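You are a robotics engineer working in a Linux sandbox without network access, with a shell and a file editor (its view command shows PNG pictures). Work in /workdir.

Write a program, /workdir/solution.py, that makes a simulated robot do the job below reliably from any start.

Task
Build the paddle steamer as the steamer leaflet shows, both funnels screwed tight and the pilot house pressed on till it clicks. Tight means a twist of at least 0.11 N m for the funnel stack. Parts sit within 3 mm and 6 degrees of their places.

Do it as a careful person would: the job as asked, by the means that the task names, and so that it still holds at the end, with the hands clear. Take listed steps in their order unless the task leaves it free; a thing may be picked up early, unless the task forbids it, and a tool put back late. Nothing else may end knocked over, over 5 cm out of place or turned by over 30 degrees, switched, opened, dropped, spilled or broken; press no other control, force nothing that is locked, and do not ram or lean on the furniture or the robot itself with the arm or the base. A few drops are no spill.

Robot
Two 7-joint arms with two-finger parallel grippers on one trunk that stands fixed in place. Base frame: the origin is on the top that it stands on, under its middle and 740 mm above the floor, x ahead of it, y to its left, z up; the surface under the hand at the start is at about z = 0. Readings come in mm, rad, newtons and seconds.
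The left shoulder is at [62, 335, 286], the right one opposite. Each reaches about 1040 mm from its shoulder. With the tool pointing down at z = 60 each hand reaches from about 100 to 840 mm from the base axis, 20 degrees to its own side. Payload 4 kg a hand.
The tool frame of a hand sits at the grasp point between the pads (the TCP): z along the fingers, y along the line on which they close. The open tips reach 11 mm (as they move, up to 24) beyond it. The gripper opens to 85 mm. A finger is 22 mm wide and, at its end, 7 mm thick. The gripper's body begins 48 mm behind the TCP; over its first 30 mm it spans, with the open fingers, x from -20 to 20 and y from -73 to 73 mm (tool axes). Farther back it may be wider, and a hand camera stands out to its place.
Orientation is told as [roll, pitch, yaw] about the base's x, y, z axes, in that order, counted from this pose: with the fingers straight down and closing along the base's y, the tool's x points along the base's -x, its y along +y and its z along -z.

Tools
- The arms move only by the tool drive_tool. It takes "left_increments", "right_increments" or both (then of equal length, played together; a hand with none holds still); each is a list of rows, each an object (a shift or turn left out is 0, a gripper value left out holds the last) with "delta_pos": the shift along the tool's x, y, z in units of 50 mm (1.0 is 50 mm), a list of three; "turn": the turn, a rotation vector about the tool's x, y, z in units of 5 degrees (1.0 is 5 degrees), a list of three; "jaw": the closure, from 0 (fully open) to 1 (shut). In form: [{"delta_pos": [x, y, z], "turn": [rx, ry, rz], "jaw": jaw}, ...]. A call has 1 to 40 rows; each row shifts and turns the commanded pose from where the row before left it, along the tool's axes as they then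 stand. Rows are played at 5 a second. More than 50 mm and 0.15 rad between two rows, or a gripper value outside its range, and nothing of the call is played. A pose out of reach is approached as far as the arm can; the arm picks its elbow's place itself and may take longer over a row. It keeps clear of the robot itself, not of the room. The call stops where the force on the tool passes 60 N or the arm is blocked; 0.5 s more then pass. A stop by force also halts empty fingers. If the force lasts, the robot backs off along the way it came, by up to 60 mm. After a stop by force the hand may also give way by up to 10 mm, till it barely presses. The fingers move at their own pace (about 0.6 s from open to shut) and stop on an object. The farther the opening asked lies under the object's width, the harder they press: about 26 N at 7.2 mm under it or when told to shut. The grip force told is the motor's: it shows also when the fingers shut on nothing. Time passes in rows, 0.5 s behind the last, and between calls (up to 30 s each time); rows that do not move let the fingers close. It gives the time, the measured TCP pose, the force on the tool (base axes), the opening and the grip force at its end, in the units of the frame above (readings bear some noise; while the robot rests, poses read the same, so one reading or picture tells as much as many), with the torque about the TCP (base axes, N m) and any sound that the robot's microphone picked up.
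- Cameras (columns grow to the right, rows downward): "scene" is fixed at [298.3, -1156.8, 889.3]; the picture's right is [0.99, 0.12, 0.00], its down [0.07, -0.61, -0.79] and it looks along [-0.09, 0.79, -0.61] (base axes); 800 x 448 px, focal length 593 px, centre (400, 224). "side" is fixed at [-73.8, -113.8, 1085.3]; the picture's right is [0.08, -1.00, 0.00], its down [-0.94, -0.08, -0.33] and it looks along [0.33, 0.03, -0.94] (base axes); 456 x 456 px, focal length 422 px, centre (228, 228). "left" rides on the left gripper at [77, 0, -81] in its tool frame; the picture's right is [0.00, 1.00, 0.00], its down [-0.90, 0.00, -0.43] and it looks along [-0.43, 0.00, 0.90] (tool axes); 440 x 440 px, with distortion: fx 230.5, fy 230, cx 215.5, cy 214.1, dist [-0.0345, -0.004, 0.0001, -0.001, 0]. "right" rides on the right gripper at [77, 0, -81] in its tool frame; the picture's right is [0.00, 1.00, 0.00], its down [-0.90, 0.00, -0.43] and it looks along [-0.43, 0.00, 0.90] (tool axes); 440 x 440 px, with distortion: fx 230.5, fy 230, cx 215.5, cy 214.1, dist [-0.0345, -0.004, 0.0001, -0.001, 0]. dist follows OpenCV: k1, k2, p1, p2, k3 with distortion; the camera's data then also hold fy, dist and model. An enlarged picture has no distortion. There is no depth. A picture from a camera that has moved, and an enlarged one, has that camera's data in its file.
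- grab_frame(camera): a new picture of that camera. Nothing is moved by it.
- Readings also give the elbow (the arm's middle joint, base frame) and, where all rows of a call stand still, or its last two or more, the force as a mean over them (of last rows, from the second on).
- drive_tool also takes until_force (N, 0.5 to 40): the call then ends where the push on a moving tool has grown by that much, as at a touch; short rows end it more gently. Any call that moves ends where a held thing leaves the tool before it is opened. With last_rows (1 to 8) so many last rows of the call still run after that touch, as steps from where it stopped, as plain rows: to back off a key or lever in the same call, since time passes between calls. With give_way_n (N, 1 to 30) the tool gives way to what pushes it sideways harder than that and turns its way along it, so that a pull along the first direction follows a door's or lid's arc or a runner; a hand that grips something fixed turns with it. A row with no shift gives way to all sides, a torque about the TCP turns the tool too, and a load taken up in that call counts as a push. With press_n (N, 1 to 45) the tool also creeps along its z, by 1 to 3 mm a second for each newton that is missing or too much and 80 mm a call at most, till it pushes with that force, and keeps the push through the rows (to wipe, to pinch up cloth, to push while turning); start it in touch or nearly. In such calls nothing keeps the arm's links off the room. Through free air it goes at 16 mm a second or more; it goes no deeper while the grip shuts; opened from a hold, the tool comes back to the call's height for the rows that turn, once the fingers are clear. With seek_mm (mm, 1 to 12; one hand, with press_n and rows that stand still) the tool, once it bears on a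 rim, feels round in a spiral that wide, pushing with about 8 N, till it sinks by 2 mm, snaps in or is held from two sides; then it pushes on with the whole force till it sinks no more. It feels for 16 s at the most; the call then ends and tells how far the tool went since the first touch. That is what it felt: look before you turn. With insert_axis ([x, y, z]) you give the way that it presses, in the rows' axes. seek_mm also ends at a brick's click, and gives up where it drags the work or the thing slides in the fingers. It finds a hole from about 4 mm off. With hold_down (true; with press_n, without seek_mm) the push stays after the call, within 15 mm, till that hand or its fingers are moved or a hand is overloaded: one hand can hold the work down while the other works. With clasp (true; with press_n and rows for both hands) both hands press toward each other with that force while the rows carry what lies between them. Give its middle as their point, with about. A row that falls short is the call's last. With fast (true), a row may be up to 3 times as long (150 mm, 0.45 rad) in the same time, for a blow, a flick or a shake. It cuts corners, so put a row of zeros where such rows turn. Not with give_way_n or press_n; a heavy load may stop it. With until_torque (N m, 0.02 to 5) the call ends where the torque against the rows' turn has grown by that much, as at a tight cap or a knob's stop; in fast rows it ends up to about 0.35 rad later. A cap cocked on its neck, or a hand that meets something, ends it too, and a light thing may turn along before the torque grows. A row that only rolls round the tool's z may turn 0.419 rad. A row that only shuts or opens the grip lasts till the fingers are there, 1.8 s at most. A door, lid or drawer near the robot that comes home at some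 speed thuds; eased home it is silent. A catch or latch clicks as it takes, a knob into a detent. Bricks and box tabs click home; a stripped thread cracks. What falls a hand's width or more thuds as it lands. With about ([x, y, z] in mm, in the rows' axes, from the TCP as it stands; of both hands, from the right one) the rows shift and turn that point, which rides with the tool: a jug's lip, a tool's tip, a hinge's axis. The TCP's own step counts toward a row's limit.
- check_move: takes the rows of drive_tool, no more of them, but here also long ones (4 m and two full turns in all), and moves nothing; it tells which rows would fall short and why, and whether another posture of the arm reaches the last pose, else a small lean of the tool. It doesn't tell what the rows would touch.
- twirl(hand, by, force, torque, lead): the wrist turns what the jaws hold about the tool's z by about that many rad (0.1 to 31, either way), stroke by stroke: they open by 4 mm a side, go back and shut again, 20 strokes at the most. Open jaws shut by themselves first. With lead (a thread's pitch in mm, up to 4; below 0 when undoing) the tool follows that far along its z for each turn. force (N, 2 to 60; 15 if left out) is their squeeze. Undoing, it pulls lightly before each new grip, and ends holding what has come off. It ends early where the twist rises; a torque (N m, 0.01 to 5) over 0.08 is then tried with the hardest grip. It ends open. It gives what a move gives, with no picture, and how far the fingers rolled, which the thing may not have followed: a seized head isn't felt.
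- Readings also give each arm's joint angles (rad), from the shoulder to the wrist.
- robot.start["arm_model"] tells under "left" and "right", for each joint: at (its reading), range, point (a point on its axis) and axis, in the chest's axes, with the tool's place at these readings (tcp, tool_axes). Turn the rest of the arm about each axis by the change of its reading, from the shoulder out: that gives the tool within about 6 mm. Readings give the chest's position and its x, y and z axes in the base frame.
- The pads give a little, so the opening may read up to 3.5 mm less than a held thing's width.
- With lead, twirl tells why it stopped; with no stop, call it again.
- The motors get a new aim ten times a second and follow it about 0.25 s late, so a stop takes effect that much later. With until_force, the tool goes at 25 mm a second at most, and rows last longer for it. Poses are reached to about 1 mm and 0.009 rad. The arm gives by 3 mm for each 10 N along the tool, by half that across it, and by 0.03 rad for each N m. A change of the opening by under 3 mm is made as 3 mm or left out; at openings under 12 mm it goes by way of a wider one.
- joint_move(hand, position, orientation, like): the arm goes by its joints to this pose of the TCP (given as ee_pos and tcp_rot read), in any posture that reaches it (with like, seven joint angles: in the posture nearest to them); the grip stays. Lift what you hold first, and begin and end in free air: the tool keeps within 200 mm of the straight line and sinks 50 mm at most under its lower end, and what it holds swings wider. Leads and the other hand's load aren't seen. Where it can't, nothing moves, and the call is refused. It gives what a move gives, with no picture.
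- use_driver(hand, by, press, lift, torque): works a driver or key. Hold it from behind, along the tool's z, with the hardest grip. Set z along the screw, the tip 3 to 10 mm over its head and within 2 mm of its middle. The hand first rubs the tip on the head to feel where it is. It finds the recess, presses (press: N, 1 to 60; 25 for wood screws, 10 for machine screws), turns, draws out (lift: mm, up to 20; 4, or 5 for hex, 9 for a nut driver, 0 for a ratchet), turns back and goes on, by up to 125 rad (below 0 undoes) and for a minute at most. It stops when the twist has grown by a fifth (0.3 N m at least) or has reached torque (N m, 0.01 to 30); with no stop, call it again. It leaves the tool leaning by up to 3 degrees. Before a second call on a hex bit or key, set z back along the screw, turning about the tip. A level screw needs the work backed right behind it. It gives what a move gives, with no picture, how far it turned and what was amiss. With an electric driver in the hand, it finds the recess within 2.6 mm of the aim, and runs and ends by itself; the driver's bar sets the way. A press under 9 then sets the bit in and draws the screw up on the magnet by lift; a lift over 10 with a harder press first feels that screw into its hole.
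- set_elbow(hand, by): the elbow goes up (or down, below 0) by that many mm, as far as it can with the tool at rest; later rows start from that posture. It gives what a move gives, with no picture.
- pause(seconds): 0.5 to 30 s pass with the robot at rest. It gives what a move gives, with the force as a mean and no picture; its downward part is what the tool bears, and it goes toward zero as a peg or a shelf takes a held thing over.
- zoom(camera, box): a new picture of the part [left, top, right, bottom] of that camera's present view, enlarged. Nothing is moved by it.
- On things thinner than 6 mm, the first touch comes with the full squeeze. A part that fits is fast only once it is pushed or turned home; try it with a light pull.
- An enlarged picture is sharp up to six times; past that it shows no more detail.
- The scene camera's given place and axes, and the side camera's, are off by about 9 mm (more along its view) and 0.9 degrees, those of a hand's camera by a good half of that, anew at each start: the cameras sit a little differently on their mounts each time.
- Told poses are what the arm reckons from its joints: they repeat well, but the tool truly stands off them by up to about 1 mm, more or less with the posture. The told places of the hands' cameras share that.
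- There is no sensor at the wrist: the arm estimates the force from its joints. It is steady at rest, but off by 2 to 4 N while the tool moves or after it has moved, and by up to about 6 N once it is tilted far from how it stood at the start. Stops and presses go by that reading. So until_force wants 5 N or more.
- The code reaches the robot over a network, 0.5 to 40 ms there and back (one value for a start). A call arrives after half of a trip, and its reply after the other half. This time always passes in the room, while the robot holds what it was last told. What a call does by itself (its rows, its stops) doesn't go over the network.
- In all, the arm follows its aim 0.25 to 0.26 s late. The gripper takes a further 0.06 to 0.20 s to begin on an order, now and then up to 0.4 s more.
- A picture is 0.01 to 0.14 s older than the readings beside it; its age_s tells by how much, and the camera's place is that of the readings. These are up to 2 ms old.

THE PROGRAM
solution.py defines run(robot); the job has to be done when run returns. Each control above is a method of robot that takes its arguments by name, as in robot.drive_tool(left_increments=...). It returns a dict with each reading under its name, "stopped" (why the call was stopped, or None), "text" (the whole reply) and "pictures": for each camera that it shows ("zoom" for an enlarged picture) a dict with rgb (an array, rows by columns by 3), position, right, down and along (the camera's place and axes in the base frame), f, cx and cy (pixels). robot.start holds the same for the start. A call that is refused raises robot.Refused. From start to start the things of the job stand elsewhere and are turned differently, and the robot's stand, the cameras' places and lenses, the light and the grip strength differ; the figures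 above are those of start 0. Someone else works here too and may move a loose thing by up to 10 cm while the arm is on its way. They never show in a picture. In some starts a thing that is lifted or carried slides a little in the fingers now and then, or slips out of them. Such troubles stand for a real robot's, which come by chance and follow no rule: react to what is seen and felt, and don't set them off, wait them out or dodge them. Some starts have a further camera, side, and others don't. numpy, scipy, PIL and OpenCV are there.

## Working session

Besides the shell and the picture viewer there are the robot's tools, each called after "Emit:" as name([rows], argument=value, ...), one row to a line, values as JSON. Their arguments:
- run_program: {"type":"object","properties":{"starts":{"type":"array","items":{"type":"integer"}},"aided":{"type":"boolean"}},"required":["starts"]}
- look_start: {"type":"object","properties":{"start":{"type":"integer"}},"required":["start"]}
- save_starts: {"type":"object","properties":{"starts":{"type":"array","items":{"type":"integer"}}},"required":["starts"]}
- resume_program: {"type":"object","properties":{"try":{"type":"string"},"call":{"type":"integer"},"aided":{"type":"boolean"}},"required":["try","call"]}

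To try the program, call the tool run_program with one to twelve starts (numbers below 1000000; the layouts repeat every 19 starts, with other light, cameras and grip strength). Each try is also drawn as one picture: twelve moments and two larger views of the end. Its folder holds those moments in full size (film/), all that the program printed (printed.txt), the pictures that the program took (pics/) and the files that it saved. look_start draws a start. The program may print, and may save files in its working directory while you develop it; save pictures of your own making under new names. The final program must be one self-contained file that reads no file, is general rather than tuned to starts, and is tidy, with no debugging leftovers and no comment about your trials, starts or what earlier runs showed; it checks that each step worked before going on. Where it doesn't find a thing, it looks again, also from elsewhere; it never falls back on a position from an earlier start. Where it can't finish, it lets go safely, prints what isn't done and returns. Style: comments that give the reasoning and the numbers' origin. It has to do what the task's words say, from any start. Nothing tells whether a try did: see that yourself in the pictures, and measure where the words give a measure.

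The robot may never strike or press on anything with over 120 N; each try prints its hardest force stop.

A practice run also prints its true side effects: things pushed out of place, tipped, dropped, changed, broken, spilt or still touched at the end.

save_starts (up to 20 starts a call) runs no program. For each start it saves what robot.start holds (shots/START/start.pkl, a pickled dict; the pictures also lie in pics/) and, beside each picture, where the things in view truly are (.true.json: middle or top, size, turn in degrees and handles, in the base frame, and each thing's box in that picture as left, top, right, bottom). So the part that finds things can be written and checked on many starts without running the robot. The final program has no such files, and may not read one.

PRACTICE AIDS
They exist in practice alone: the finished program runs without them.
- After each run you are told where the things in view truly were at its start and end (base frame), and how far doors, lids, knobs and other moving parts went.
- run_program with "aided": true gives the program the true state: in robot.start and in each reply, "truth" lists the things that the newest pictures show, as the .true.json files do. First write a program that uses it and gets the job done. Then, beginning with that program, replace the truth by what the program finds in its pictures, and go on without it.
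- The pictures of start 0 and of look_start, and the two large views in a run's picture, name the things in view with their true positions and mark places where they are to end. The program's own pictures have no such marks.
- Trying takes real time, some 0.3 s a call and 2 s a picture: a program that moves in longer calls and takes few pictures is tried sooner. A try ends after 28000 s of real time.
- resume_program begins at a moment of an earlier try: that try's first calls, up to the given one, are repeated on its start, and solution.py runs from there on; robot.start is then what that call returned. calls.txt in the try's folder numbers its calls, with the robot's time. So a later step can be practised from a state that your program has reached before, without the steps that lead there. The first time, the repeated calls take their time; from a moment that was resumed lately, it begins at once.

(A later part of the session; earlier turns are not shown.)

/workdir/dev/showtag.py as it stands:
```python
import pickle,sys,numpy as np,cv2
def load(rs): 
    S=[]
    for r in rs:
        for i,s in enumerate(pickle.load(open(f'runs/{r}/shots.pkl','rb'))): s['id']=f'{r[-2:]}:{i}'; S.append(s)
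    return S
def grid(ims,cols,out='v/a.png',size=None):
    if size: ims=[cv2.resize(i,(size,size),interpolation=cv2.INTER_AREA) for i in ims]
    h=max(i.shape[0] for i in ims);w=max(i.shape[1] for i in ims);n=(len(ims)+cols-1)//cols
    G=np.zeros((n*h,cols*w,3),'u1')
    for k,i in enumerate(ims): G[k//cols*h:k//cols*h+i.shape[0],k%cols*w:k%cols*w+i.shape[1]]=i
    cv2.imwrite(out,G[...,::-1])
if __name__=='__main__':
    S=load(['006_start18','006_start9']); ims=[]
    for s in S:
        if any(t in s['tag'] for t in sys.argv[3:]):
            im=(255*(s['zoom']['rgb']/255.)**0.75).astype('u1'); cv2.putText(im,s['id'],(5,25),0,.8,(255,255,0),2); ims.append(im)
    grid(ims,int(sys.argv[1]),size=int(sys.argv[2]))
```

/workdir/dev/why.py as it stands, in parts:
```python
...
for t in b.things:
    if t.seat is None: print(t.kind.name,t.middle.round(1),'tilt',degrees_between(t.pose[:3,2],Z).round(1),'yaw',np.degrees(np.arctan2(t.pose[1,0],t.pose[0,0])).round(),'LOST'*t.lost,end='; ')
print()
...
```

```bash
cd /workdir && cat src/h_eyes.py
```

```text
# ----------------------------------------------------------------------------------------------
# Getting about, and keeping track of the things on the table.
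# ----------------------------------------------------------------------------------------------

# Directions to look from: straight above, and rings at 70, 55 and 40 degrees over the table.
SIGHTS = np.concatenate([[rot(Y, 0.03) @ Z]] + [ANY_TURN[::2] @ rot(Y, rad(slant)) @ Z for slant in (20, 35, 50)])


class Scout(Robot):
    """The robot with what it knows of the room and the things in it."""

    def __init__(self, robot):
        super().__init__(robot)
        self.rng = np.random.default_rng(0)
        self.room, self.things, self.hull = UNSEEN_ROOM, [], None

    def standing(self, *but):
        return [thing for thing in self.things if not thing.lost and thing not in (*but, *(arm.held for arm in self.arms))]

    @property
    def top(self):
        return max([POST_TOP] + [thing.corners[:, 2].max() for thing in self.standing()])

    def solids(self, arm, *but):
        """All that this arm has to keep off while the other one is parked."""
        return self.room + self.other(arm).body(PARKED) + solids_of(self.standing(*but))

    def airspace(self, arm):
        """Things may be moved at any time, so crossing moves keep over the tallest of them everywhere."""
        other = self.other(arm)
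        return self.room + other.body(other.joints) + block([-FAR, -FAR, 0], [FAR, FAR, self.top])

    def rise(self, arm):
        high = risen(arm.aim, arm.balls, self.top)
        if high[2, 3] > arm.aim[2, 3] + 8 and self.drive(arm, high):
            raise Trouble(f"the {arm.name} hand was stopped on its way up")

    def travel(self, arm, q):
        self.rise(arm)
        route = arm.route(q, self.airspace(arm), self.rng)
        if route is None:
            raise NoWay(f"the {arm.name} arm has no free way")
        for stop in route:
            self.swing_to(arm, stop)

    def park(self, arm):
        if np.abs(arm.joints - PARKED).max() > 0.2:
            self.travel(arm, PARKED)

    def go(self, arm, tools, costs=0.0, postures=None):
        """Goes to the cheapest of these tool poses that can be reached, and tells which it is."""
        self.park(self.other(arm))
        if not arm.held and arm.gap < FULL_OPEN - 5:  # open fingers hide the least
            self.rise(arm)
            self.jaws(arm, FULL_OPEN)
        solids = self.airspace(arm)
        if postures is None:
            postures, more = arm.postures(tools[:, None], solids)
            costs = costs + more + np.where(arm.hand_clearance(tools, arm.balls, solids) > 12, 0, np.inf)
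        for k in np.argsort(costs)[:min(np.isfinite(costs).sum(), 6)]:
            with contextlib.suppress(NoWay):
                self.travel(arm, arm.follow(postures[k], tools[k]))
                return k
        raise NoWay(f"the {arm.name} arm can't get there")

    def zoom(self, arm, low, side, held_hides=True):
        picture = self.call(arm, "zoom", camera=arm.name, box=[*map(float, low), *map(float, np.add(low, side))])
        other = self.other(arm)
        screen = hand_screen(arm.gap, 3 if held_hides else -3).at(arm.tool)
        screen += arm.links(arm.joints) + other.body(other.joints) + TRUNK
        if arm.held and held_hides:
            screen += arm.held.kind.shape.solids.at(arm.tool @ arm.grip)
        return View(arm, picture["pictures"]["zoom"], screen)

    def snap(self, arm, points, border, held_hides=True):
        """Enlarged pictures of the points and a border (mm) round them; a long stretch takes two."""
        p = apply(inverse(arm.tool @ CAMERA_MOUNT), points)
        pixels, size = p[:, :2] / np.maximum(p[:, 2:], 1) * arm.focal + arm.centre, arm.picture_size
        shown = (np.abs(pixels - size / 2) < size / 2).all(1)
        if not shown.any():
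            return []
        pixels, pad = pixels[shown], 6 + border * arm.focal / np.median(p[shown, 2])
        along = pixels[:, np.ptp(pixels, axis=0).argmax()]
        near = along < (along.min() + along.max()) / 2
        views = []
        for part in (pixels[near], pixels[~near]) if np.ptp(along) > 150 else (pixels,):
            side = np.clip(np.ptp(part, axis=0).max() + 2 * pad, size / 6, size)
            views.append(self.zoom(arm, np.clip((part.min(0) + part.max(0) - side) / 2, 0, size - side), side, held_hides))
        return views

    def look(self, arm, middle, direction, distance, wrist=None):
        """Brings the camera to where it sees a place from about that direction, from farther off if need be.
        The place comes to lie a little above the picture's middle, clear of the fingers."""
        axes = np.array([swing(Z, -sight) for sight in SIGHTS])[:, None] @ ANY_TURN[::2] @ rot(X, -0.2)
        eyes = middle + (distance + np.array([0, 45, 90]))[:, None, None] * SIGHTS
        tools = (pose(eyes[:, :, None], axes) @ inverse(CAMERA_MOUNT)).reshape(-1, 4, 4)
        blocked = (self.room + self.other(arm).body(PARKED) + arm.column).hide(middle + 20 * Z, eyes[0])
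        costs = np.repeat(np.add.outer([0, 1.5, 3], degrees_between(SIGHTS, direction) / 12 + 10 * blocked), 12)
        costs += np.maximum(tilt(tools) - 60, 0) / 20
        if wrist is not None:
            costs += np.nan_to_num(np.abs(arm.solve(tools, np.zeros(len(tools)))[:, 6] - wrist))
        self.go(arm, tools, costs)

    def sweep(self, arm):
        """Pictures of this arm's half of the table. The camera looks back towards the robot, so that the
        fingers hide nothing, from stations that are within the free space of any stand."""
        views = []
        for y in (410, 270, 130) if arm.side > 0 else (-370, -235, -100):
            self.go(arm, pose([330, y, 370], rot(Z, np.pi) @ rot(Y, rad([0, 8])) @ TOOL_DOWN), np.array([0, 1]))
            views += [self.zoom(arm, (left, 18), 250) for left in (0, 190)]
        return views

    def calibrate(self, arm, views):
        """Finds how the camera sits on its mount, from the hull seen from four sides with the wrist turned."""
        for _ in range(3):
            T = find(HULL, views, [], self.room, self.rng).pose
            if T is None:
                views = self.sweep(arm) + self.sweep(self.other(arm))
                continue
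            taken = []
            for way, wrist in ((Z, 0), (0.6 * Y + Z, -1.5), (Z - 0.6 * X, 0), (Z - 0.6 * Y, 1.5)):
                self.look(arm, T[:3, 3] + 40 * Z, T[:3, :3] @ way, 270, wrist)
                views = [view for x in (-100, 0, 100) for view in self.snap(arm, apply(T, np.array([[x, 0, 40]])), 64)]
                taken += views
            level = rest_of(HULL, T)[1]
            prior = belief(shifted(level, -level[2, 3] * Z), [50, 50, 0.5], [0.002, 0.002, 1])
            if fit(HULL.shape, prior[0], taken, 16, Solids(), prior, calibrate=True)[1] > 0.8:
                return
            arm.camera_error = np.zeros(6)  # the hull was moved meanwhile
        raise Trouble("the hull was not found")

    def survey(self):
        """Finds the room and all the things in it."""
        for arm in self.arms:  # a hand may start close over a leaflet
            self.drive(arm, shifted(arm.aim, [-30, 0, 60]), step=45)
        views = []
        for arm in self.arms:
            own = self.sweep(arm)
            arm.balance = colour_balance(own)
            views += own
        self.room = measure_room(views)
        for arm in reversed(self.arms):
            self.calibrate(arm, views)
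        self.room = measure_room(views)
        for kind in KIT:
            merit, T = find(kind, views, self.standing(), self.room, self.rng)
            self.things.append(Thing(kind, T if merit else pose([300, 0, 0])))
            self.things[-1].lost = merit < LIKELY
        self.hull = self.things[0]
        for thing in self.things:
            if thing.lost:
                with contextlib.suppress(Trouble):  # it is looked for again when its turn comes
                    self.regain(thing)

    def two_views(self, place, distance, border):
        """Pictures of a place from two sides, by the hand on that side of the table."""
        arm, views = min(self.arms, key=lambda arm: abs(place[1] - 0.5 * arm.shoulder[1])), []
        for way in (Z + 0.4 * X, Z - 0.4 * arm.side * Y):
            with contextlib.suppress(NoWay):
                self.look(arm, place, way, distance)
                views += self.snap(arm, place[None], border)
        return views

    def guise(self, thing):
        """What a thing looks like, and the other things. The hull is seen together with what is built in,
        save the wheel, which spins."""
        riders = tuple(part for part in self.things
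                       if thing is self.hull and part.seat is not None and part.kind is not WHEEL)
        return steamer_kind(riders) if riders else thing.kind, self.standing(thing, *riders)

    def regain(self, thing):
        """Looks for a lost thing, first where it is thought to be and then farther and farther off."""
        (kind, others), near = self.guise(thing), thing.middle * [1, 1, 0]
        others = [other for other in others if not (thing is self.hull and other.seat is not None)]
        places = np.array(list(itertools.product((130, 390), range(-560, 700, 205), [0])), float)
        places = places[self.room.clearance(places + 30 * Z) > -60]
        for place in [near, *places[np.argsort(norm(places - near))]]:
            merit, T = find(kind, self.two_views(place, 340, 165), others, self.room, self.rng)
            if 0 < merit < SURE:
                views = self.two_views(Thing(kind, T).middle, 200 + kind.shape.radius, 30 + kind.shape.radius)
                merit, T = find(kind, views, others, self.room, self.rng)
            if merit > LIKELY:
                return self.put(thing, T)
        raise Trouble(f"the {kind.name} is nowhere to be seen")

    def track(self, thing, views, span, turns=np.eye(4)[None]):
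        """Fits a thing to fresh views, and tells whether it is still about there."""
        kind, others = self.guise(thing)
        merit, T = settle(kind, thing.pose @ turns, views, solids_of(others), self.room, span)
        if merit:
            self.put(thing, T)
        if merit and kind is not thing.kind:  # the parts have some play, so the hull's own edges have the last word
            prior = belief(T, 0.7, [0.002, 0.002, 0.01])
            self.put(thing, fit(HULL.shape, T, views, 1.5, solids_of(self.standing(thing)), prior)[0])
        return merit > 0

    def put(self, thing, T):
        """Notes a new pose; all that is on board goes with the hull."""
        for part in self.standing(thing) if thing is self.hull else ():
            seat = inverse(thing.pose) @ part.pose if part.seat is None else part.seat
            x, y, z = apply(seat, part.kind.shape.middle[None])[0]
            if abs(x) < 160 and abs(y) < 38 and z > 24:
                part.pose = T @ seat
        thing.pose, thing.lost = T, False
```

```bash
cd /workdir && cat src/i_build.py
```

```text
# ----------------------------------------------------------------------------------------------
# Handling: taking a part, and putting it down on the table or on its seat.
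# ----------------------------------------------------------------------------------------------

TOUCH = 8.0  # N; the force reading is off by up to 4 N in motion


class Handler(Scout):

    def over(self, arm, tools, width, costs=0.0, but=None):
        """Goes high over the best of these tool poses, in a posture that serves for the stroke down to it."""
        if not len(tools):
            raise NoWay("the part is held the wrong way for that")
        q, more = stroke_costs(arm, tools, np.full(len(tools), width), self.solids(arm, but), self.top)
        return self.go(arm, risen(tools, arm.balls, self.top), costs + more + slant_cost(tools), q)

    def lower(self, arm, tool, gap=None):
        """Over a tool pose and down to it, through what should be free air. Close to its own shoulder the arm
        now and then feels a force that isn't there, so only a second stop at the same height counts."""
        last = np.inf
        while self.drive(arm, pose([*tool[:2, 3], arm.aim[2, 3]], tool[:3, :3]), tool, step=5, gap=gap,
                         until_force=1.5 * TOUCH):
            if last - arm.tool[2, 3] < 2:
                raise Trouble(f"the {arm.name} hand met something on its way down")
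            last = arm.tool[2, 3]

    def confirm(self, thing, views, fresh, sure=True):
        """Brings a thing's pose up to date with fresh views, which join the earlier ones unless it has been
        moved since. If it can't be made out any more, it is lost, or (not sure) taken to be in the dark."""
        kind, others = self.guise(thing)
        shape, others = kind.shape, solids_of(others)
        if paint_seen(shape, thing.pose, fresh, others)[0].sum() < 0.03 * shape.areas.sum():
            return  # it is hidden
        turns = kind.alike[:1 if thing is self.hull else None]
        if views:
            self.track(thing, views + fresh, 4, turns)
            if fit(shape, thing.pose, fresh, 0.9, others, belief(thing.pose, 0.2, 0.002))[1] > 0.45:
                return views.extend(fresh)
        if sure:
            if not self.track(thing, fresh, 6, turns):
                thing.lost = True
                raise Trouble(f"the {thing.kind.name} is not where it was")
            views[:] = fresh

    def reach(self, thing, plan):
        """Brings the open jaws round a thing. It is looked at from high up, from just over it and from
        between the jaws, as it may be moved at any time."""
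        arm, planned, views = plan.arm, thing.pose, []
        self.over(arm, planned[None] @ plan.tool, plan.width, but=thing)
        for stage in range(3):
            self.confirm(thing, views, self.snap(arm, thing.corners, 8 if stage else 20), stage < 2)
            thing.pose = nearest(thing.kind, thing.pose, planned)
            tool, change = thing.pose @ plan.tool, difference(thing.pose, planned)
            gap, cost = opening(tool[None], plan.width, self.solids(arm, thing))
            if norm(change[:3]) > 20 or norm(change[3:]) > 0.2 or cost[0] == np.inf:
                raise Trouble(f"the {thing.kind.name} lies otherwise than was thought")
            if stage == 0:
                self.lower(arm, risen(tool, hand_balls(gap[0]), thing.corners[:, 2].max() + 12 - HEADROOM), gap=gap[0])
            elif norm(difference(tool, arm.aim)[:3]) > 1.5:
                self.lower(arm, tool, gap=gap[0])

    def pick_up(self, thing, plan):
        arm = plan.arm
        self.reach(thing, plan)
        gap = arm.gap
        self.jaws(arm, 0)
        if not -5 < arm.gap - plan.width < 2:  # the pads give by up to 3.5 mm
            self.jaws(arm, gap)
            raise Trouble(f"the jaws did not close well on the {thing.kind.name}")
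        arm.held, arm.grip, arm.width = thing, inverse(arm.tool) @ thing.pose, plan.width
        self.check_grip(arm)
        self.drive(arm, shifted(arm.aim, 15 * Z), step=5)
        self.rise(arm)

    def check_grip(self, arm):
        """Measures how the part sits in the hand. Across the pads it goes with the fingers. One view can't tell
        its distance well, so along the pads the old grip stands unless the part has plainly slid or swung."""
        kind, T, axes = arm.held.kind, arm.tool @ arm.grip, arm.tool[:3, :3]
        views = self.snap(arm, apply(T, kind.shape.corners), 10, held_hides=False)
        pads, others = arm.tool @ pose((tip_reach(arm.width) - 8) * Z), solids_of(self.standing())
        shown = paint_seen(kind.shape, T, views, others)[0].sum() + 1

        def best(T, moves, span, shift, turn):
            starts = pads @ pose(moves[:, :3], rot(Y, moves[:, 3])) @ inverse(pads) @ T
            known = [shift, 2, shift], [0.02, turn, 0.02], axes
            fits = [fit(kind.shape, start, views, span, others, belief(start, *known)) for start in starts]
            # A pose that would hide most of the part fits anything, so that counts against it.
            return max(((T, share * min(1, 0.3 + paint_seen(kind.shape, T, views, others)[0].sum() / shown))
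                        for T, share in fits), key=lambda found: found[1])

        T, share = best(T, np.outer([0, -1.5, 1.5], [0, 1, 0, 0]), 1.5, 0.6, 0.02)
        for slides, turns, good in ((range(-9, 10, 3), [0], 0.92), ((-12, -6, 0, 6, 12), (-0.4, -0.2, 0.2, 0.4), 0.6)):
            if share < good:
                moves = np.array([(0.7 * way, 0, 0.7 * way, turn) for way in slides for turn in turns])
                found, new = best(T, moves, 3.5, 4, 0.1)
                if new > share + 0.1:
                    T, share = found, new
        arm.grip = inverse(arm.tool) @ T

    def let_go(self, arm):
        gap = opening(arm.tool[None], arm.width, self.solids(arm))[0][0]
        thing, arm.held = arm.held, None
        self.put(thing, arm.tool @ arm.grip)
        self.jaws(arm, gap)

    def feel_down(self, arm, tool, entry):
        """Down to 2 mm under a tool pose, or till a touch; gives the height left. A stop comes 0.25 s late,
        so the rows are 1 mm long where a touch is to be expected: round the entry, and at the end."""
        for _ in range(4):
            heights = [arm.aim[2, 3] - tool[2, 3]]
            while heights[-1] > -2:
                heights.append(heights[-1] - (4 if 7 < heights[-1] < entry - 5 else 1))
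            self.drive(arm, *shifted(tool, np.outer(heights, Z)), step=5, until_force=TOUCH)
            left = arm.tool[2, 3] - tool[2, 3]
            if left < 2 or left > heights[0] - 1:  # otherwise the touch may have been a false one
                break
        return left

    def push(self, arm, force, rows, **options):
        """Presses straight down through the rows."""
        self.rows(arm, rows, press_n=force, insert_axis=(-arm.tool[2, :3]).tolist(), **options)
        arm.aim = arm.tool

    def set_down(self, arm, planned=None):
        """Stands the held part where that was planned, else on a free spot and as upright as the grip allows."""
        thing = arm.held
        choices = (free_places(thing, rank, self.standing(), self.room, self.arms) for rank in range(len(thing.kind.rests)))
        for goals, costs in itertools.chain([] if planned is None else [(planned[None], np.zeros(1))], choices):
            tools = goals @ inverse(arm.grip)
            keep = (tilt(tools) < 68) & (np.abs(tools[:, 2, 1]) < 0.55)
            with contextlib.suppress(NoWay):
                goal = goals[keep][self.over(arm, tools[keep], arm.width, costs[keep])]
                break
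        else:
            raise Trouble(f"there is no free place for the {thing.kind.name}")
        for height in (20, 4):
            self.check_grip(arm)
            tool = goal @ inverse(arm.grip)
            self.lower(arm, shifted(tool, height * Z))
        if self.feel_down(arm, shifted(tool, -3 * Z), 0) > 7:
            raise Trouble(f"the spot for the {thing.kind.name} was not free")
        self.let_go(arm)

    def side_look(self, arm, base):
        """The held part hides its seat from right above, so the hand first goes aside for a look."""
        high, posture = arm.aim, arm.joints
        tools = shifted(high, np.concatenate([ANY_TURN[::3, 0] * way for way in (60, 110)]))
        points = base.corners[::3]
        screen, seen = hand_screen(arm.gap) + arm.held.kind.shape.solids.at(arm.grip), []
        for tool in tools:
            p = apply(inverse(tool @ CAMERA_MOUNT), points)
            eye = (tool @ CAMERA_MOUNT)[:3, 3]
            seen.append((~screen.at(tool).hide(eye, points) & (np.abs(p[:, :2]).max(1) < 0.85 * p[:, 2])).mean())
        views = []
        with contextlib.suppress(NoWay):
            self.go(arm, tools, norm(difference(tools, high)[:, :3]) / 100 - 5 * np.array(seen))
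            self.confirm(base, views, self.snap(arm, base.corners, 12))
            self.travel(arm, arm.follow(posture, high))
        return views

    def fit_on(self, arm, seat):
        """Lines the held part up over its seat and lowers it there."""
        thing, kind = arm.held, arm.held.kind
        seats = seat @ kind.seatings
        tools = self.hull.pose @ seats @ inverse(arm.grip)
        keep = (tilt(tools) < 55) & (np.abs(tools[:, 2, 1]) < 0.55)
        # The wrist is wound back for a funnel, whose thread has to take before the fingers first open.
        rolls = np.nan_to_num(arm.solve(tools[keep], np.zeros(keep.sum()))[:, 6]) * arm.roll_sign
        seat = seats[keep][self.over(arm, tools[keep], arm.width, np.abs(rolls + 1.5) * (kind is FUNNEL))]
        views = self.side_look(arm, self.hull)
        for height in (kind.entry + 6, kind.entry + 3):
            self.check_grip(arm)
            self.confirm(self.hull, views, self.snap(arm, self.hull.corners, 8))
            goal = self.hull.pose @ seat
            if kind is HOUSE:  # its peg is on the roof, which has some play on the posts
                roof = next(part for part in self.things if part.kind is ROOF)
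                self.track(roof, views + self.snap(arm, roof.corners, 8), 3)
                goal = roof.pose @ inverse(roof.seat) @ seat
            tool = goal @ inverse(arm.grip)
            self.lower(arm, shifted(tool, height * Z))
        enough = kind.entry - 1.5 if kind in (FUNNEL, HOUSE) else 2
        left = self.feel_down(arm, tool, kind.entry)
        if left > enough:
            self.push(arm, 10, [{}] * 3, seek_mm=5)
            left = self.feel_down(arm, pose([*arm.aim[:2, 3], tool[2, 3]], tool[:3, :3]), kind.entry)
        self.check_grip(arm)
        if (arm.tool @ arm.grip)[2, 3] - goal[2, 3] > enough + 0.5:
            raise Trouble(f"the {kind.name} stuck over its seat")
        # Across the pads the fingers give; otherwise a funnel has to be on the axis that the wrist turns about.
        if kind is FUNNEL and (abs(apply(arm.grip, 45 * Z[None])[0, 0]) > 2.5 or tilt(arm.grip) > 4.5):
            raise NoWay("the funnel is held off the wrist's axis")


# ----------------------------------------------------------------------------------------------
# Building.
# ----------------------------------------------------------------------------------------------

TIGHT = 0.11  # N m, from the task
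SNUG = 0.05  # N m; the steamer's own weight holds it against about 0.12 before it turns on the table


class Builder(Handler):

    def choose(self, thing, goals, costs, most_tilt):
        """The better arm's plan. Changing arms takes time, so the parked one has to be clearly better."""
        plans = [best_plan(arm, thing, goals, costs + (np.abs(arm.joints - PARKED).max() < 0.2),
                           self.solids(arm, thing), self.top, most_tilt, self.rng) for arm in self.arms]
        return min(filter(None, plans), key=lambda plan: plan.cost, default=None)

    def onward(self, thing, seat):
        """A plan that takes an upright part to its seat, or stands another one more nearly upright."""
        kind = thing.kind
        rank = rest_of(kind, thing.pose)[0]
        if rank == 0:
            goals = self.hull.pose @ seat @ kind.seatings
            plan = self.choose(thing, goals, np.zeros(len(goals)), (47, 1 if kind is FUNNEL else 47))
            return plan and plan._replace(goal=None)
        plans = (self.choose(thing, *free_places(thing, lower, self.standing(), self.room, self.arms), (62, 62))
                 for lower in range(rank))
        return next(filter(None, plans), None)

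    def plan(self, thing, seat):
        """Onward if that can be done; else the part is first moved as it lies, to where it can be done."""
        thing.pose = start = tidied(thing.kind, thing.pose)
        plan = self.onward(thing, seat)
        if plan:
            return plan
        goals, costs = free_places(thing, rest_of(thing.kind, start)[0], self.standing(), self.room, self.arms)
        for _ in range(12):
            plan = self.choose(thing, goals, costs, (62, 62))
            if not plan:
                break
            thing.pose = tidied(thing.kind, plan.goal)
            helps, thing.pose = self.onward(thing, seat), start
            if helps:
                return plan
            change = difference(goals, plan.goal)
            costs = costs + np.where(norm(change[:, 3:]) < 0.8, np.where(norm(change[:, :3]) < 60, np.inf, 1), 0)
        thing.lost = True  # perhaps it was not seen rightly
        raise Trouble(f"there is no room to take hold of the {thing.kind.name}")

    def offset(self, thing, seat):
        """How far a part is off its seat: sideways and upwards in mm, leaning and turned in degrees.
        The wheel is free to spin."""
        change = difference(nearest(thing.kind, inverse(self.hull.pose) @ thing.pose, seat), seat)
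        lean = norm(change[3:5] * [1, thing.kind is not WHEEL])
        return norm(change[:2]), change[2], np.degrees(lean), np.degrees(abs(change[5]))

    def in_place(self, thing, seat, height=2.5):
        """Within the task's 3 mm and 6 degrees, less a little for the error of the fit. What has clicked
        can't be bettered, so it is given all of that."""
        aside, up, lean, turn = self.offset(thing, seat)
        return not thing.lost and aside < 2.5 and -3 < up < height and lean < 5 and turn < (6 if thing.fast else 3.5)

    def wrench(self, arm):
        """One stroke of 12 degrees with the hardest grip, worth about 0.13 N m till the pads slip; gives the twist
        that the funnel then bears. The hand pushes meanwhile, so that the table holds the steamer better than the
        pads do. The torque reading drifts as the arm moves, so the twist is taken from its fall when they open."""
        back = min(arm.high[6] - 0.7 - arm.joints[6] * arm.roll_sign, 0)
        start, gap = arm.aim @ pose(axes=rot(Z, back)), arm.gap
        self.drive(arm, start)
        self.jaws(arm, 0)
        self.push(arm, 0.27 * arm.squeeze, [{}] * 4 + [{"turn": [0, 0, 0.8]}] * 3 + [{}] * 2)
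        loaded = arm.moment[2]
        self.rows(arm, [{"jaw": closure(gap)}] + [{}] * 4)
        twist, arm.aim = loaded - arm.moment[2], arm.tool
        self.drive(arm, start)
        return twist

    def tighten(self, arm, funnel):
        """Runs the funnel between the jaws down its thread (three turns), and then wrenches it tight.
        The twist is read to about 0.03 N m, so two strokes have to show that much more than is asked."""
        arm.held, twists = None, [0, 0]
        for _ in range(4):
            reply = self.call(arm, "twirl", hand=arm.name, by=31.0, force=15, torque=SNUG, lead=THREAD_PITCH)
            arm.aim = arm.tool
            for stroke in range(6 if reply["stopped"] else 0):
                twists.append(self.wrench(arm))
                funnel.fast = sorted(twists)[-2] > TIGHT + 0.03
                if funnel.fast:
                    return
                if stroke and max(twists[-2:]) < SNUG:  # it is still running down
                    break
        funnel.fast = sorted(twists)[-2] > TIGHT

    def press(self, house):
        """Presses on the house's roof with the shut finger tips, harder and harder till it clicks.
        In the grip it would slide at about 17 N."""
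        tools = pose(apply(house.pose, 30 * Z[None])[0] + tip_reach(0) * Z, ANY_TURN @ TOOL_DOWN)
        for arm in sorted(self.arms, key=lambda arm: norm(arm.tool[:3, 3] - house.middle)):
            with contextlib.suppress(NoWay):
                tool = tools[self.over(arm, tools, 0, but=house)]
                break
        else:
            raise Trouble("neither hand gets over the pilot house")
        self.confirm(self.hull, [], self.snap(arm, self.hull.corners, 8))
        self.inspect(house, self.snap(arm, house.corners, 8))
        if house.lost or norm(house.middle[:2] - tool[:2, 3]) > 4:
            raise Trouble("the pilot house is not where it was")
        self.lower(arm, shifted(tool, 8 * Z), gap=0)
        self.feel_down(arm, tool, 0)
        for force in (15, 25, 35, 45):
            self.push(arm, force, [{}] * 6)
            if self.clicked:
                break
        else:  # the reading may be 4 N too high, and press_n goes no higher; the arm gives by 3 mm for 10 N
            self.drive(arm, shifted(arm.aim, -16 * Z), step=1)
        house.fast = self.clicked
        self.drive(arm, shifted(arm.aim, 40 * Z), gap=40)
        return arm

    def inspect(self, thing, views):
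        """Fits a part that should be on its seat. The wheel may have spun."""
        kind, others = thing.kind, solids_of(self.standing(thing))
        starts = thing.pose @ kind.alike[:None if kind is WHEEL else 1]
        merit, T = better(*(sighting(kind, *fit(kind.shape, start, views, span, others, belief(start, 1.5, 0.04)), views, others)
                            for start in starts for span in (3, 1.5)))
        thing.pose, thing.lost = T if merit else thing.pose, not merit

    def look_over(self, arm, thing):
        """Looks at a part that has just been let go, from where the hand is and from higher up."""
        views = self.snap(arm, thing.corners, 8)
        self.rise(arm)
        views += self.snap(arm, thing.corners, 8) + self.snap(arm, self.hull.corners, 8)
        try:
            self.confirm(self.hull, [], views)
        except Trouble:
            self.regain(self.hull)
            views = self.two_views(thing.middle, 230, 20 + thing.kind.shape.radius)
        self.inspect(thing, views)

    def advance(self, thing, seat, give_up_grip):
        """Takes one part a stage further towards being built in."""
        kind, arm = thing.kind, next((arm for arm in self.arms if arm.held is thing), None)
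        guided = not arm and self.in_place(thing, seat, kind.entry)
        if arm and give_up_grip:
            return self.set_down(arm)
        if thing.fast:  # it must not be pulled at; it can only have been seen wrongly
            thing.lost = True
            return None
        if kind is HOUSE and guided:
            return self.look_over(self.press(thing), thing)
        if not arm:
            plan = self.plan(thing, seat)
            arm, self.clicked = plan.arm, False
            if kind is FUNNEL and guided and plan.goal is None:
                self.reach(thing, plan)
            else:
                self.pick_up(thing, plan)
            if plan.goal is not None:
                return self.set_down(arm, plan.goal)
        if arm.held:
            self.fit_on(arm, seat)
        if kind is FUNNEL:
            thing.pose = self.hull.pose @ seat
            self.tighten(arm, thing)
        else:
            thing.fast = kind is HOUSE and self.clicked
            self.let_go(arm)
        return self.look_over(arm, thing)

    def build_in(self, kind, seat):
        """One step of the leaflet. Whatever goes wrong, it goes on from where the part then is."""
        thing = min((thing for thing in self.things if thing.kind is kind and thing.seat is None), key=lambda t: t.lost)
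        misses = 0
        for _ in range(14):
            try:
                for lost in (self.hull, thing):
                    if lost.lost:
                        self.regain(lost)
                held = any(arm.held for arm in self.arms)
                if not held and self.in_place(thing, seat) and thing.fast == (kind in (FUNNEL, HOUSE)):
                    thing.seat = seat
                    return self.put(self.hull, self.hull.pose)
                misses *= held
                self.advance(thing, seat, misses > 2)
            except NoWay:
                misses = 3
            except Trouble:
                misses += 1
        raise Trouble(f"the {kind.name} could not be built in")

    def review(self):
        """The barrels, the wheel and the flagstaff only lie in their seats: any that has been jogged out
        by the later steps is put back."""
        for kinds in ((WHEEL,), (BARREL, FLAGSTAFF)):
            parts = [thing for thing in self.things if thing.kind in kinds]
            middle = np.mean([part.middle for part in parts], 0)
            views = self.two_views(middle, 230, 60)
            self.confirm(self.hull, [], views)
            for part in parts:
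                self.inspect(part, views)
                if not self.in_place(part, part.seat):
                    seat, part.seat = part.seat, None
                    self.build_in(part.kind, seat)

    def clear_away(self):
        """Puts down what a hand still holds, and takes both hands out of the way."""
        for arm in self.arms:
            for _ in range(3):
                with contextlib.suppress(Trouble):
                    if arm.held:
                        self.set_down(arm)
                    self.park(arm)


def run(robot):
    builder = Builder(robot)
    try:
        builder.survey()
        for kind, seat in STEPS:
            builder.build_in(kind, pose(seat))
        builder.review()
    except Trouble as trouble:
        done = [thing.kind for thing in builder.things if thing.seat is not None]
        left = collections.Counter(kind for kind, _ in STEPS) - collections.Counter(done)
        print(f"Stopped: {trouble}. Not built in: {', '.join(kind.name for kind in left.elements()) or 'nothing'}.")
    builder.clear_away()
```

```bash
cd /workdir && sed -i "s/'LOST'\*t.lost/'LOST'*bool(t.lost)/" dev/why.py && cat dev/lib.py dev/appendix.py dev/tr.sh dev/build.py; timeout 500 python3 dev/why.py 020_start3 3 ROOF
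```

```text
import sys,pickle,glob,time,json,os;sys.path.insert(0,'/workdir/dev')
for _f in sorted(glob.glob('/workdir/src/*.py')): exec(compile(open(_f).read(),_f,'exec'))
from showtag import grid
np.set_printoptions(precision=2,suppress=True,linewidth=200)
RUNS=sorted(glob.glob('/workdir/runs/00[89]_*'))
KINDS={'steamer hull':HULL,'saloon block':SALOON,'promenade deck':DECK,'berth block':BERTH,'steamer roof':ROOF,'paddle wheel':WHEEL,'toy barrel':BARREL,'toy flagstaff':FLAGSTAFF,'funnel stack':FUNNEL,'pilot house':HOUSE,'fittings board':TRAY,'deck board':TRAY}
def loadviews(r):
    n=int(r.split('start')[1]);st=pickle.load(open(f'/workdir/shots/{n%19}/start.pkl','rb'));arms={h:Arm(st,h) for h in ('left','right')};out=[];last=None
    for a in arms.values(): a.joints=PARKED.copy();a.tool=a.forward(a.joints)[2]
    for s in pickle.load(open(r+'/shots.pkl','rb')):
        a=arms[s['hand']]
        if np.abs(a.joints-s['q']).max()>.01: a.tool=pose(*s['pose']);a.joints=np.array(s['q'])
        a.gap=s['gap'];v=View(a,s['zoom'],arms['left'].column+arms['right'].column);v.tag=s['tag'];out.append(v)
    for a in arms.values(): a.balance=colour_balance([v for v in out if v.arm is a and v.tag=='tile'])
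    return arms,out,pickle.load(open(r+'/truth.pkl','rb'))
def overlay(v,items,k=1,gamma=.8,crop=None):
    im=(255*(v.rgb/255.)**gamma).astype('u1');im=cv2.resize(im,None,fx=k,fy=k,interpolation=2)
    for sh,T in items:
        m=v.edges(sh,T,1,Solids())
        if m is None: continue
        for u in v.project(m[0])[0]: cv2.circle(im,tuple(int(x) for x in ((u+.5)*k-.5)*16),10,(0,255,255),-1,cv2.LINE_AA,4)
    return im
KS=dict(HULL=HULL, TRAY=TRAY, WHEEL=WHEEL, BARREL=BARREL, FUNNEL=FUNNEL, HOUSE=HOUSE, FLAGSTAFF=FLAGSTAFF, SALOON=SALOON, DECK=DECK, BERTH=BERTH, ROOF=ROOF)
def dd(A,B): return (difference(A,B)*[1,1,1,57.3,57.3,57.3]).round(2)
class Run:
    def __init__(s,name):
        s.dir=sorted(glob.glob(f'/workdir/runs/*{name}'))[-1];d=pickle.load(open(s.dir+'/events.pkl','rb'));s.V,s.E=d['views'],d['events']
        s.files=sorted(glob.glob(s.dir+'/pics/*_zoom.png'),key=lambda f:int(os.path.basename(f).split('_')[0]));s.n=int(s.dir.split('start')[1])
        st=pickle.load(open(f'/workdir/shots/{s.n%19}/start.pkl','rb'));s.arms={h:Arm(st,h) for h in ('left','right')};s.cache={}
        for e in s.E:
            for h,(c,b) in e['cal'].items(): s.arms[h].camera_error,s.arms[h].balance=c,b
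    def view(s,i):
        if i not in s.cache:
            d=s.V[i];a=s.arms[d['arm']];a.tool=d['tool'];s.cache[i]=View(a,dict(d['picture'],rgb=cv2.imread(s.files[i])[...,::-1].copy()),Solids(*d['screen']))
        return s.cache[i]
    def args(s,k):
        e=s.E[k]
        return KS[e['kind']].shape,e['T'],[s.view(i) for i in e['views']],e['span'],Solids(*e['others']),e['prior'],e['ground'] and Solids(*e['ground'])
    def draw(s,k,which=None,T=None,z=1):
        e=s.E[k];out=[]
        for i in (e['views'] if which is None else np.array(e['views'])[which]):
            v=s.view(i);im=(255*(v.rgb/255.)**.75).astype('u1');im=cv2.resize(im,None,fx=z,fy=z,interpolation=2)
            if 'find' in e: items=[(KS[n].shape,P,Solids()) for n,P in e['known']]+([(KS[e['find']].shape,e['out'],Solids())] if e['out'] is not None else [])
            else: items=[(KS[e['kind']].shape,e['out'][0] if T is None else T,Solids(*e['others']))]
            for sh,P,o in items:
                m=v.edges(sh,P,1,o)
                if m is None: continue
                for u,off,w,sc in zip(v.project(m[0])[0],m[2],m[3],m[4]): cv2.circle(im,tuple(int(x) for x in ((u+.5)*z-.5)*16),16,(0,255,255) if abs(off)<max(sc,.4) and w>.2 else (255,0,255),-1,cv2.LINE_AA,4)
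            cv2.putText(im,f'e{k} v{i}',(4,16),0,.55,(255,255,0),1);out.append(im)
        return out
def builder(R,k):
    "a Builder in the state of snapshot k"
    d=pickle.load(open(R.dir+'/events.pkl','rb'))['states'][k]
    class Fake: start=pickle.load(open(f'/workdir/shots/{R.n%19}/start.pkl','rb'));Refused=KeyError
    b=Builder(Fake);b.room=Solids(*[np.array(x,float) for x in d['room']])
    for n,T,seat,lost in d['things']: t=Thing(KS[n],T);t.seat,t.lost=seat,lost;b.things.append(t)
    b.hull=b.things[0]
    for a,s in zip(b.arms,d['arms']):
        vars(a).update(s);a.held=None if s['held'] is None else b.things[s['held']]
    return b


# ---- development only: logging ----
import pickle, time, traceback
np.set_printoptions(precision=2, suppress=True, linewidth=200)
_LOG, _VIEWS, _EVENTS, _S = open('log.txt', 'w', buffering=1), [], [], dict(t=0, n=0, depth=0, truth=[], quiet=0)
_KINDS = dict(HULL=HULL, TRAY=TRAY, WHEEL=WHEEL, BARREL=BARREL, FUNNEL=FUNNEL, HOUSE=HOUSE, FLAGSTAFF=FLAGSTAFF, SALOON=SALOON, DECK=DECK, BERTH=BERTH, ROOF=ROOF)
def _name(x): return next((k for k, v in _KINDS.items() if v is x or v.shape is x), 'HULL')
def _say(*a): print(f"{_S['n']:4d} {_S['t']:6.1f} " + ' ' * _S['depth'] + ' '.join(map(str, a)), file=_LOG)
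def _sol(s): return s and (s.poses.astype('f4'), s.halves.astype('f4'), s.round)
def _p(T): return f"{T[:3,3].round(1)} zyz{Rotation.from_matrix(T[:3,:3]@rot(Y,1e-6)).as_euler('ZYZ',degrees=True).round(1)}"
def _d(A, B): return (difference(A, B) * [1, 1, 1, 57.3, 57.3, 57.3]).round(2)
def _show(x):
    if isinstance(x, Thing): return f"{_name(x.kind)}@{x.middle.round()}"
    if isinstance(x, Kind): return _name(x)
    if isinstance(x, Arm): return x.name
    if isinstance(x, Plan): return f"plan {x.arm.name} cost {x.cost:.1f} w{x.width} tip{(x.tool@[0,0,tip_reach(x.width),1])[:3].round(1)} tilt{tilt(x.tool):.0f} {'direct' if x.goal is None else _p(x.goal)}"
    if isinstance(x, np.ndarray): return _p(x) if x.shape == (4, 4) else str(x.round(3)) if x.size < 8 else '..'
    if isinstance(x, (list, Solids, dict)): return '..'
    if isinstance(x, tuple): return ' '.join(map(_show, x))
    return f"{x:.2f}" if isinstance(x, float) else str(x)
_View = View
class View(_View):
    def __init__(self, arm, picture, screen):
        _View.__init__(self, arm, picture, screen)
        self.index = len(_VIEWS)
        _VIEWS.append(dict(arm=arm.name, tool=arm.tool, picture={k: v for k, v in picture.items() if k != 'rgb'}, screen=_sol(screen), n=_S['n']))
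_fit, _support, _find = fit, sighting, find
def fit(shape, T, views, span, others, prior=None, ground=None, calibrate=False):
    cal = {v.arm.name: (v.arm.camera_error, v.arm.balance) for v in views}
    out = _fit(shape, T, views, span, others, prior, ground, calibrate)
    _S['fit'] = f"e{len(_EVENTS)} fit {_name(shape)} v{views[0].index}-{views[-1].index} span{span:.0f} moved{_d(out[0], T)} share {out[1]:.2f}"
    _EVENTS.append(dict(kind=_name(shape), T=T, views=[v.index for v in views], span=span, others=_sol(others), prior=prior, ground=_sol(ground), calibrate=calibrate, out=out, cal=cal))
    if calibrate: _say(_S['fit'], views[-1].arm.camera_error * [1, 1, 1, 57.3, 57.3, 57.3])
    return out
def sighting(kind, T, share, views, others):
    out = _support(kind, T, share, views, others)
    seen, matched = paint_seen(kind.shape, T, views, others)
    _say('~' * _S['quiet'] + _S['fit'], f"merit {out.merit:.2f}", ' '.join(f"{i}:{b/a:.2f}" for i, (a, b) in enumerate(zip(seen, matched)) if a > .04 * seen.sum()))
    return out
def find(kind, views, known, room, rng):
    _S['quiet'] += 1
    merit, T = out = _find(kind, views, known, room, rng)
    _S['quiet'] -= 1
    _EVENTS.append(dict(find=_name(kind), views=[v.index for v in views], known=[(_name(t.kind), t.pose) for t in known], room=_sol(room), out=T, cal={v.arm.name: (v.arm.camera_error, v.arm.balance) for v in views}))
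    _say(f"e{len(_EVENTS)-1} find", _name(kind), None if T is None else f"{Thing(kind, T).middle.round(1)} {_p(T)} merit={merit:.2f}")
    return out
_call = Robot.call
class _Spy:
    def __init__(s, robot): s.r, s.start, s.Refused = robot, robot.start, robot.Refused
    def __getattr__(s, k):
        def f(**a):
            try: _S['reply'] = getattr(s.r, k)(**a); return _S['reply']
            except s.Refused as e: _S['why'] = f"{e} {({k: np.round(v, 2) for k, v in a.items() if k in ('position', 'orientation', 'like')})}"; raise
        return f
def call(self, arm, control, **arguments):
    _S['n'] += 1; _S['reply'] = None; aim = arm.aim; t0 = _S['t']
    try: return _call(self, arm, control, **arguments)
    finally:
        reply = _S['reply']
        if reply is None: _say('REFUSED', control, _S.get('why'), arm.joints)
        else:
            _S['t'] = reply.get('t', _S['t'])
            if control != 'zoom':
                extra = {k: (np.round(v, 2) if isinstance(v, list) else v) for k, v in arguments.items() if k not in ('hand', 'position', 'orientation', 'like') and 'incr' not in k}
                odd = [l for l in reply['text'].split('\n') if not l.startswith(('left_', 'right_', 't:', 'chest')) and 'joints allow a turn' not in l]
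                _say('>', control[:5], arm.name[0], len(arguments.get(arm.name + '_increments', [])), extra or '', arm.tool[:3, 3], f"tilt{tilt(arm.tool):.0f} gap{arm.gap:.1f}/{reply.get(arm.name + '_finger_force', 0):.0f} F{np.array(reply.get(arm.name + '_force'))} M{arm.moment}",
                     f"err{_d(arm.tool, aim)[:3]}" if control == 'drive_tool' else '', ('STOP ' + reply['stopped'][:200]) if reply['stopped'] else '', '|', ' / '.join(odd).replace(reply['stopped'] or '@@', '')[:600])
                _S.setdefault('keys', set()).update(reply)
Robot.call = call
_STATES = []
def _state(b): _STATES.append(dict(room=_sol(b.room), things=[(_name(t.kind), t.pose, t.seat, t.lost) for t in b.things], arms=[dict(joints=a.joints, tool=a.tool, aim=a.aim, gap=a.gap, grip=a.grip, width=a.width, held=a.held and b.things.index(a.held)) for a in b.arms]))
def _wrap(cls, name):
    f = getattr(cls, name)
    def g(self, *a, **k):
        _say('#', name, *map(_show, a)); _S['depth'] += 1; t0 = time.process_time()
        try: out = f(self, *a, **k)
        except Exception as e:
            if not hasattr(e, 'said'): _say('!!', name, type(e).__name__, e, f's{len(_STATES)}'); e.said = 1; _state(self)
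            raise
        finally: _S['depth'] -= 1
        if out is not None: _say('=', name, _show(out), f"cpu{time.process_time()-t0:.0f}")
        return out
    setattr(cls, name, g)
for _n in ('calibrate', 'regain'): _wrap(Scout, _n)
for _c in (Handler, Builder):
    for _n in [n for n in vars(_c) if not n.startswith('_') and n not in ('lower', 'over', 'confirm', 'push', 'in_place', 'choose', 'onward', 'inspect', 'advance', 'check_grip') and callable(vars(_c)[n])]: _wrap(_c, _n)
_check = Handler.check_grip
def check_grip(self, arm):
    g, n = arm.grip, len(_EVENTS); _S['quiet'] += 1
    try: _check(self, arm)
    finally: _S['quiet'] -= 1
    _say(f"e{n}+{len(_EVENTS)-n-1} grip", _name(arm.held.kind), 'change', _d(arm.grip, g), f"share {_EVENTS[n]['out'][1]:.2f} best {max(e['out'][1] for e in _EVENTS[n:]):.2f}")
Handler.check_grip = check_grip
_run = run
def run(robot):
    try: _run(_Spy(robot))
    except Exception:
        _say(traceback.format_exc()); print(traceback.format_exc()[-600:])
    finally:
        _say('keys', [k for k in _S.get('keys', ()) if not k.startswith(('left', 'right'))], 'cpu', time.process_time())
        pickle.dump(dict(views=_VIEWS, events=_EVENTS, states=_STATES), open('events.pkl', 'wb'))
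#!/bin/bash
# troubles and steps, one line a run
for r in "$@"; do for d in runs/$r*; do echo -n "${d#runs/}: "; grep -E '!!|# build_in|seek_mm|Traceback' $d/log.txt | sed -E 's/^ *([0-9]+) +[0-9.]+ +# build_in (...).*/\2/; s/^ *([0-9]+) +[0-9.]+ +> .*seek_mm.*/[\1 seek]/; s/^ *([0-9]+) +[0-9.]+ +!! ([a-z_]+) (Trouble|NoWay) (the )?(.*)/[\1 \2: \5]/' | tr '\n' ' ' | cut -c1-${W:-1500}; echo; done; done
import glob,sys
s=''.join(open(f).read().rstrip('\n')+'\n'+('\n' if not f.endswith('i_build.py') else '') for f in sorted(glob.glob('/workdir/src/*.py')))
import re
s=re.sub(r'\n{4,}','\n\n\n',s)
if 'final' not in sys.argv:
    s+=open('/workdir/dev/appendix.py').read()
    for f in sys.argv[1:]: s+=open(f).read()
compile(s,'solution.py','exec');open('/workdir/solution.py','w').write(s);print(len(s.splitlines()),'lines')
hull [266.4 -17.9  54. ] tilt 0.1 yaw -121.0 ; roof [ 380.  -333.1   17.6] tilt 0.1 yaw -94.0 ; board [ 312.4 -373.4   10. ] tilt 0.0 yaw -89.0 ; board [313.5 302.8   9.5] tilt 0.3 yaw 95.0 ; pilot house [ 275.4 -264.6   24.1] tilt 0.0 yaw 124.0 ; funnel [ 202.  -263.    20.1] tilt 90.1 yaw 36.0 ; funnel [ 459.6 -431.8   17.2] tilt 100.5 yaw -6.0 ; flagstaff [ 228.8 -357.4   43.8] tilt 0.1 yaw 27.0 ; 
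left 732 posture 330 high 732 room 0 best room 1.2 posture&high 330 best room then -1.6 all 0 tilts []
right 732 posture 644 high 732 room 0 best room 1.2 posture&high 644 best room then 1.2 all 0 tilts []
```

```bash
cd /workdir && grep -nE "find FLAGSTAFF|# regain|!! " runs/020_start12/log.txt | cut -c1-170 | head -50; cat dev/ev.py; ls runs | tail -8; ls shots | head -30 | tr '\n' ' '
```

```text
428:  57   89.2 e444 find FLAGSTAFF [339.6 289.7  36.2] [340.8 325.4  39.8] zyz[-90.4  82.3 173.4] merit=1.09
543:  95  169.8    !! reach Trouble the barrel is not where it was s0
544:  95  169.8  # regain BARREL@[219. 290.  23.]
1437: 513  935.1   !! plan Trouble there is no room to take hold of the flagstaff s1
1438: 513  935.1  # regain FLAGSTAFF@[340. 290.  36.]
1476: 520  950.8   e1394 find FLAGSTAFF None
1509: 524  958.5   e1425 find FLAGSTAFF None
1548: 528  970.0   e1462 find FLAGSTAFF [516.  369.6  70. ] [518.9 378.2  35.2] zyz[-127.9    1.2 -159.3] merit=1.02
1563: 532  977.2   e1475 find FLAGSTAFF None
1621: 536  988.2   e1531 find FLAGSTAFF None
1671: 540  996.3   e1583 find FLAGSTAFF None
1721: 546 1016.9   e1629 find FLAGSTAFF [-136.8  423.4    7. ] [-141.3  459.1    7. ] zyz[-69.2  90.   90. ] merit=0.80
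1722: 546 1016.9   e1630 find FLAGSTAFF None
1794: 550 1028.3   e1704 find FLAGSTAFF [297.6  84.1  38.4] [265.   84.8  23.2] zyz[-1.  78.5  0.7] merit=1.04
1859: 555 1041.8   e1766 find FLAGSTAFF [306.7  89.7  28.9] [340.9  78.3  29. ] zyz[175.  90.  90.] merit=0.97
1865: 555 1041.8   !! plan Trouble there is no room to take hold of the flagstaff s2
1866: 555 1041.8  # regain FLAGSTAFF@[307.  90.  29.]
1896: 560 1057.5   e1793 find FLAGSTAFF [306.3  97.3  30.3] [341.1  88.3  30.3] zyz[179.  90.  90.] merit=1.09
1902: 560 1057.5   !! plan Trouble there is no room to take hold of the flagstaff s3
1903: 560 1057.5  # regain FLAGSTAFF@[306.  97.  30.]
1954: 564 1067.3   e1842 find FLAGSTAFF [306.1  88.6  29.1] [340.7  78.7  29.1] zyz[177.5  90.   90. ] merit=1.09
1960: 564 1067.3   !! plan Trouble there is no room to take hold of the flagstaff s4
1961: 564 1067.3  # regain FLAGSTAFF@[306.  89.  29.]
2020: 568 1078.4   e1899 find FLAGSTAFF [515.5  74.3  31. ] [524.  109.3  31. ] zyz[-90.1  90.   90. ] merit=1.02
2039: 573 1097.9   e1915 find FLAGSTAFF None
2097: 577 1103.8   e1975 find FLAGSTAFF [308.7  93.7  30.9] [341.6  79.2  30.9] zyz[169.8  90.   90. ] merit=0.84
2167: 582 1124.1   e2042 find FLAGSTAFF [300.   89.9  31.6] [265.   98.1  31.6] zyz[ 0.3 90.  90. ] merit=0.95
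2173: 582 1124.1   !! plan Trouble there is no room to take hold of the flagstaff s5
2174: 582 1124.1  # regain FLAGSTAFF@[300.  90.  32.]
2226: 586 1138.4   e2092 find FLAGSTAFF [506.2  91.7  21. ] [506.8  56.9  12.2] zyz[90.8 89.3 -0.2] merit=1.06
2254: 592 1156.7   e2116 find FLAGSTAFF None
2305: 597 1163.9   e2164 find FLAGSTAFF [309.1  92.7  31.4] [342.9  80.4  31.4] zyz[173.5  89.9  90. ] merit=0.87
2346: 602 1176.6   e2202 find FLAGSTAFF [298.1  77.5  26.9] [263.4  85.8  22.9] zyz[ 0.1 82.4 94.1] merit=1.08
2352: 602 1176.6   !! plan Trouble there is no room to take hold of the flagstaff s6
2353: 602 1176.6  # regain FLAGSTAFF@[298.  77.  27.]
2411: 607 1188.7   e2260 find FLAGSTAFF [501.8 217.3   6.9] [512.2 182.8   6.9] zyz[ 93.2  90.  -90. ] merit=1.00
2434: 611 1202.1   e2281 find FLAGSTAFF None
2476: 615 1209.1   e2321 find FLAGSTAFF [307.6  82.4  30.2] [342.3  91.9  30.3] zyz[-178.3   90.   -90. ] merit=1.01
2536: 620 1224.5   e2378 find FLAGSTAFF [306.3  88.5  31.8] [340.7  79.1  26.6] zyz[178.4  82.   88.3] merit=1.12
2542: 620 1224.5   !! plan Trouble there is no room to take hold of the flagstaff s7
2543: 620 1224.5  # regain FLAGSTAFF@[306.  88.  32.]
2599: 624 1236.0   e2436 find FLAGSTAFF [307.2  90.3  29.1] [341.1  78.3  29.2] zyz[174.   90.1  90. ] merit=1.04
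2644: 630 1257.8   e2477 find FLAGSTAFF None
2689: 634 1271.2   e2520 find FLAGSTAFF [307.7  99.5  31.1] [343.1  92.7  31.1] zyz[-177.2   90.    90. ] merit=0.92
2758: 639 1288.4   e2586 find FLAGSTAFF [306.   88.2  29. ] [340.7  78.7  29. ] zyz[178.3  90.   90. ] merit=1.07
2764: 639 1288.4   !! plan Trouble there is no room to take hold of the flagstaff s8
2765: 639 1288.4  # regain FLAGSTAFF@[306.  88.  29.]
2826: 643 1303.6   e2645 find FLAGSTAFF [306.7  90.4  29.3] [340.6  78.2  29.3] zyz[173.7  90.1  90. ] merit=1.06
2858: 649 1324.5   e2673 find FLAGSTAFF [246.5  -0.   61.1] [216.1 -19.2  60.1] zyz[ 18.6  88.4 -90.1] merit=1.27
2864: 649 1324.5   !! plan Trouble there is no room to take hold of the flagstaff s9
# usage: ev.py cols run e12 e13:-1 v44 [run2 ...]
exec(open('/workdir/dev/lib.py').read())
ims=[]
for a in sys.argv[2:]:
    if 'start' in a: R=Run(a)
    elif a[0]=='e': k,*w=a[1:].split(':');ims+=R.draw(int(k),[int(x) for x in w] or None)
    else: ims.append((255*(R.view(int(a[1:])).rgb/255.)**.75).astype('u1'))
grid(ims,int(sys.argv[1]),size=int(os.environ.get('S',0)) or None)
019_start17
019_start3
019_start6
019_start7
020_start12
020_start14
020_start3
020_start8
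0 1 10 11 12 13 14 15 16 17 18 2 3 4 5 6 7 8 9 
```

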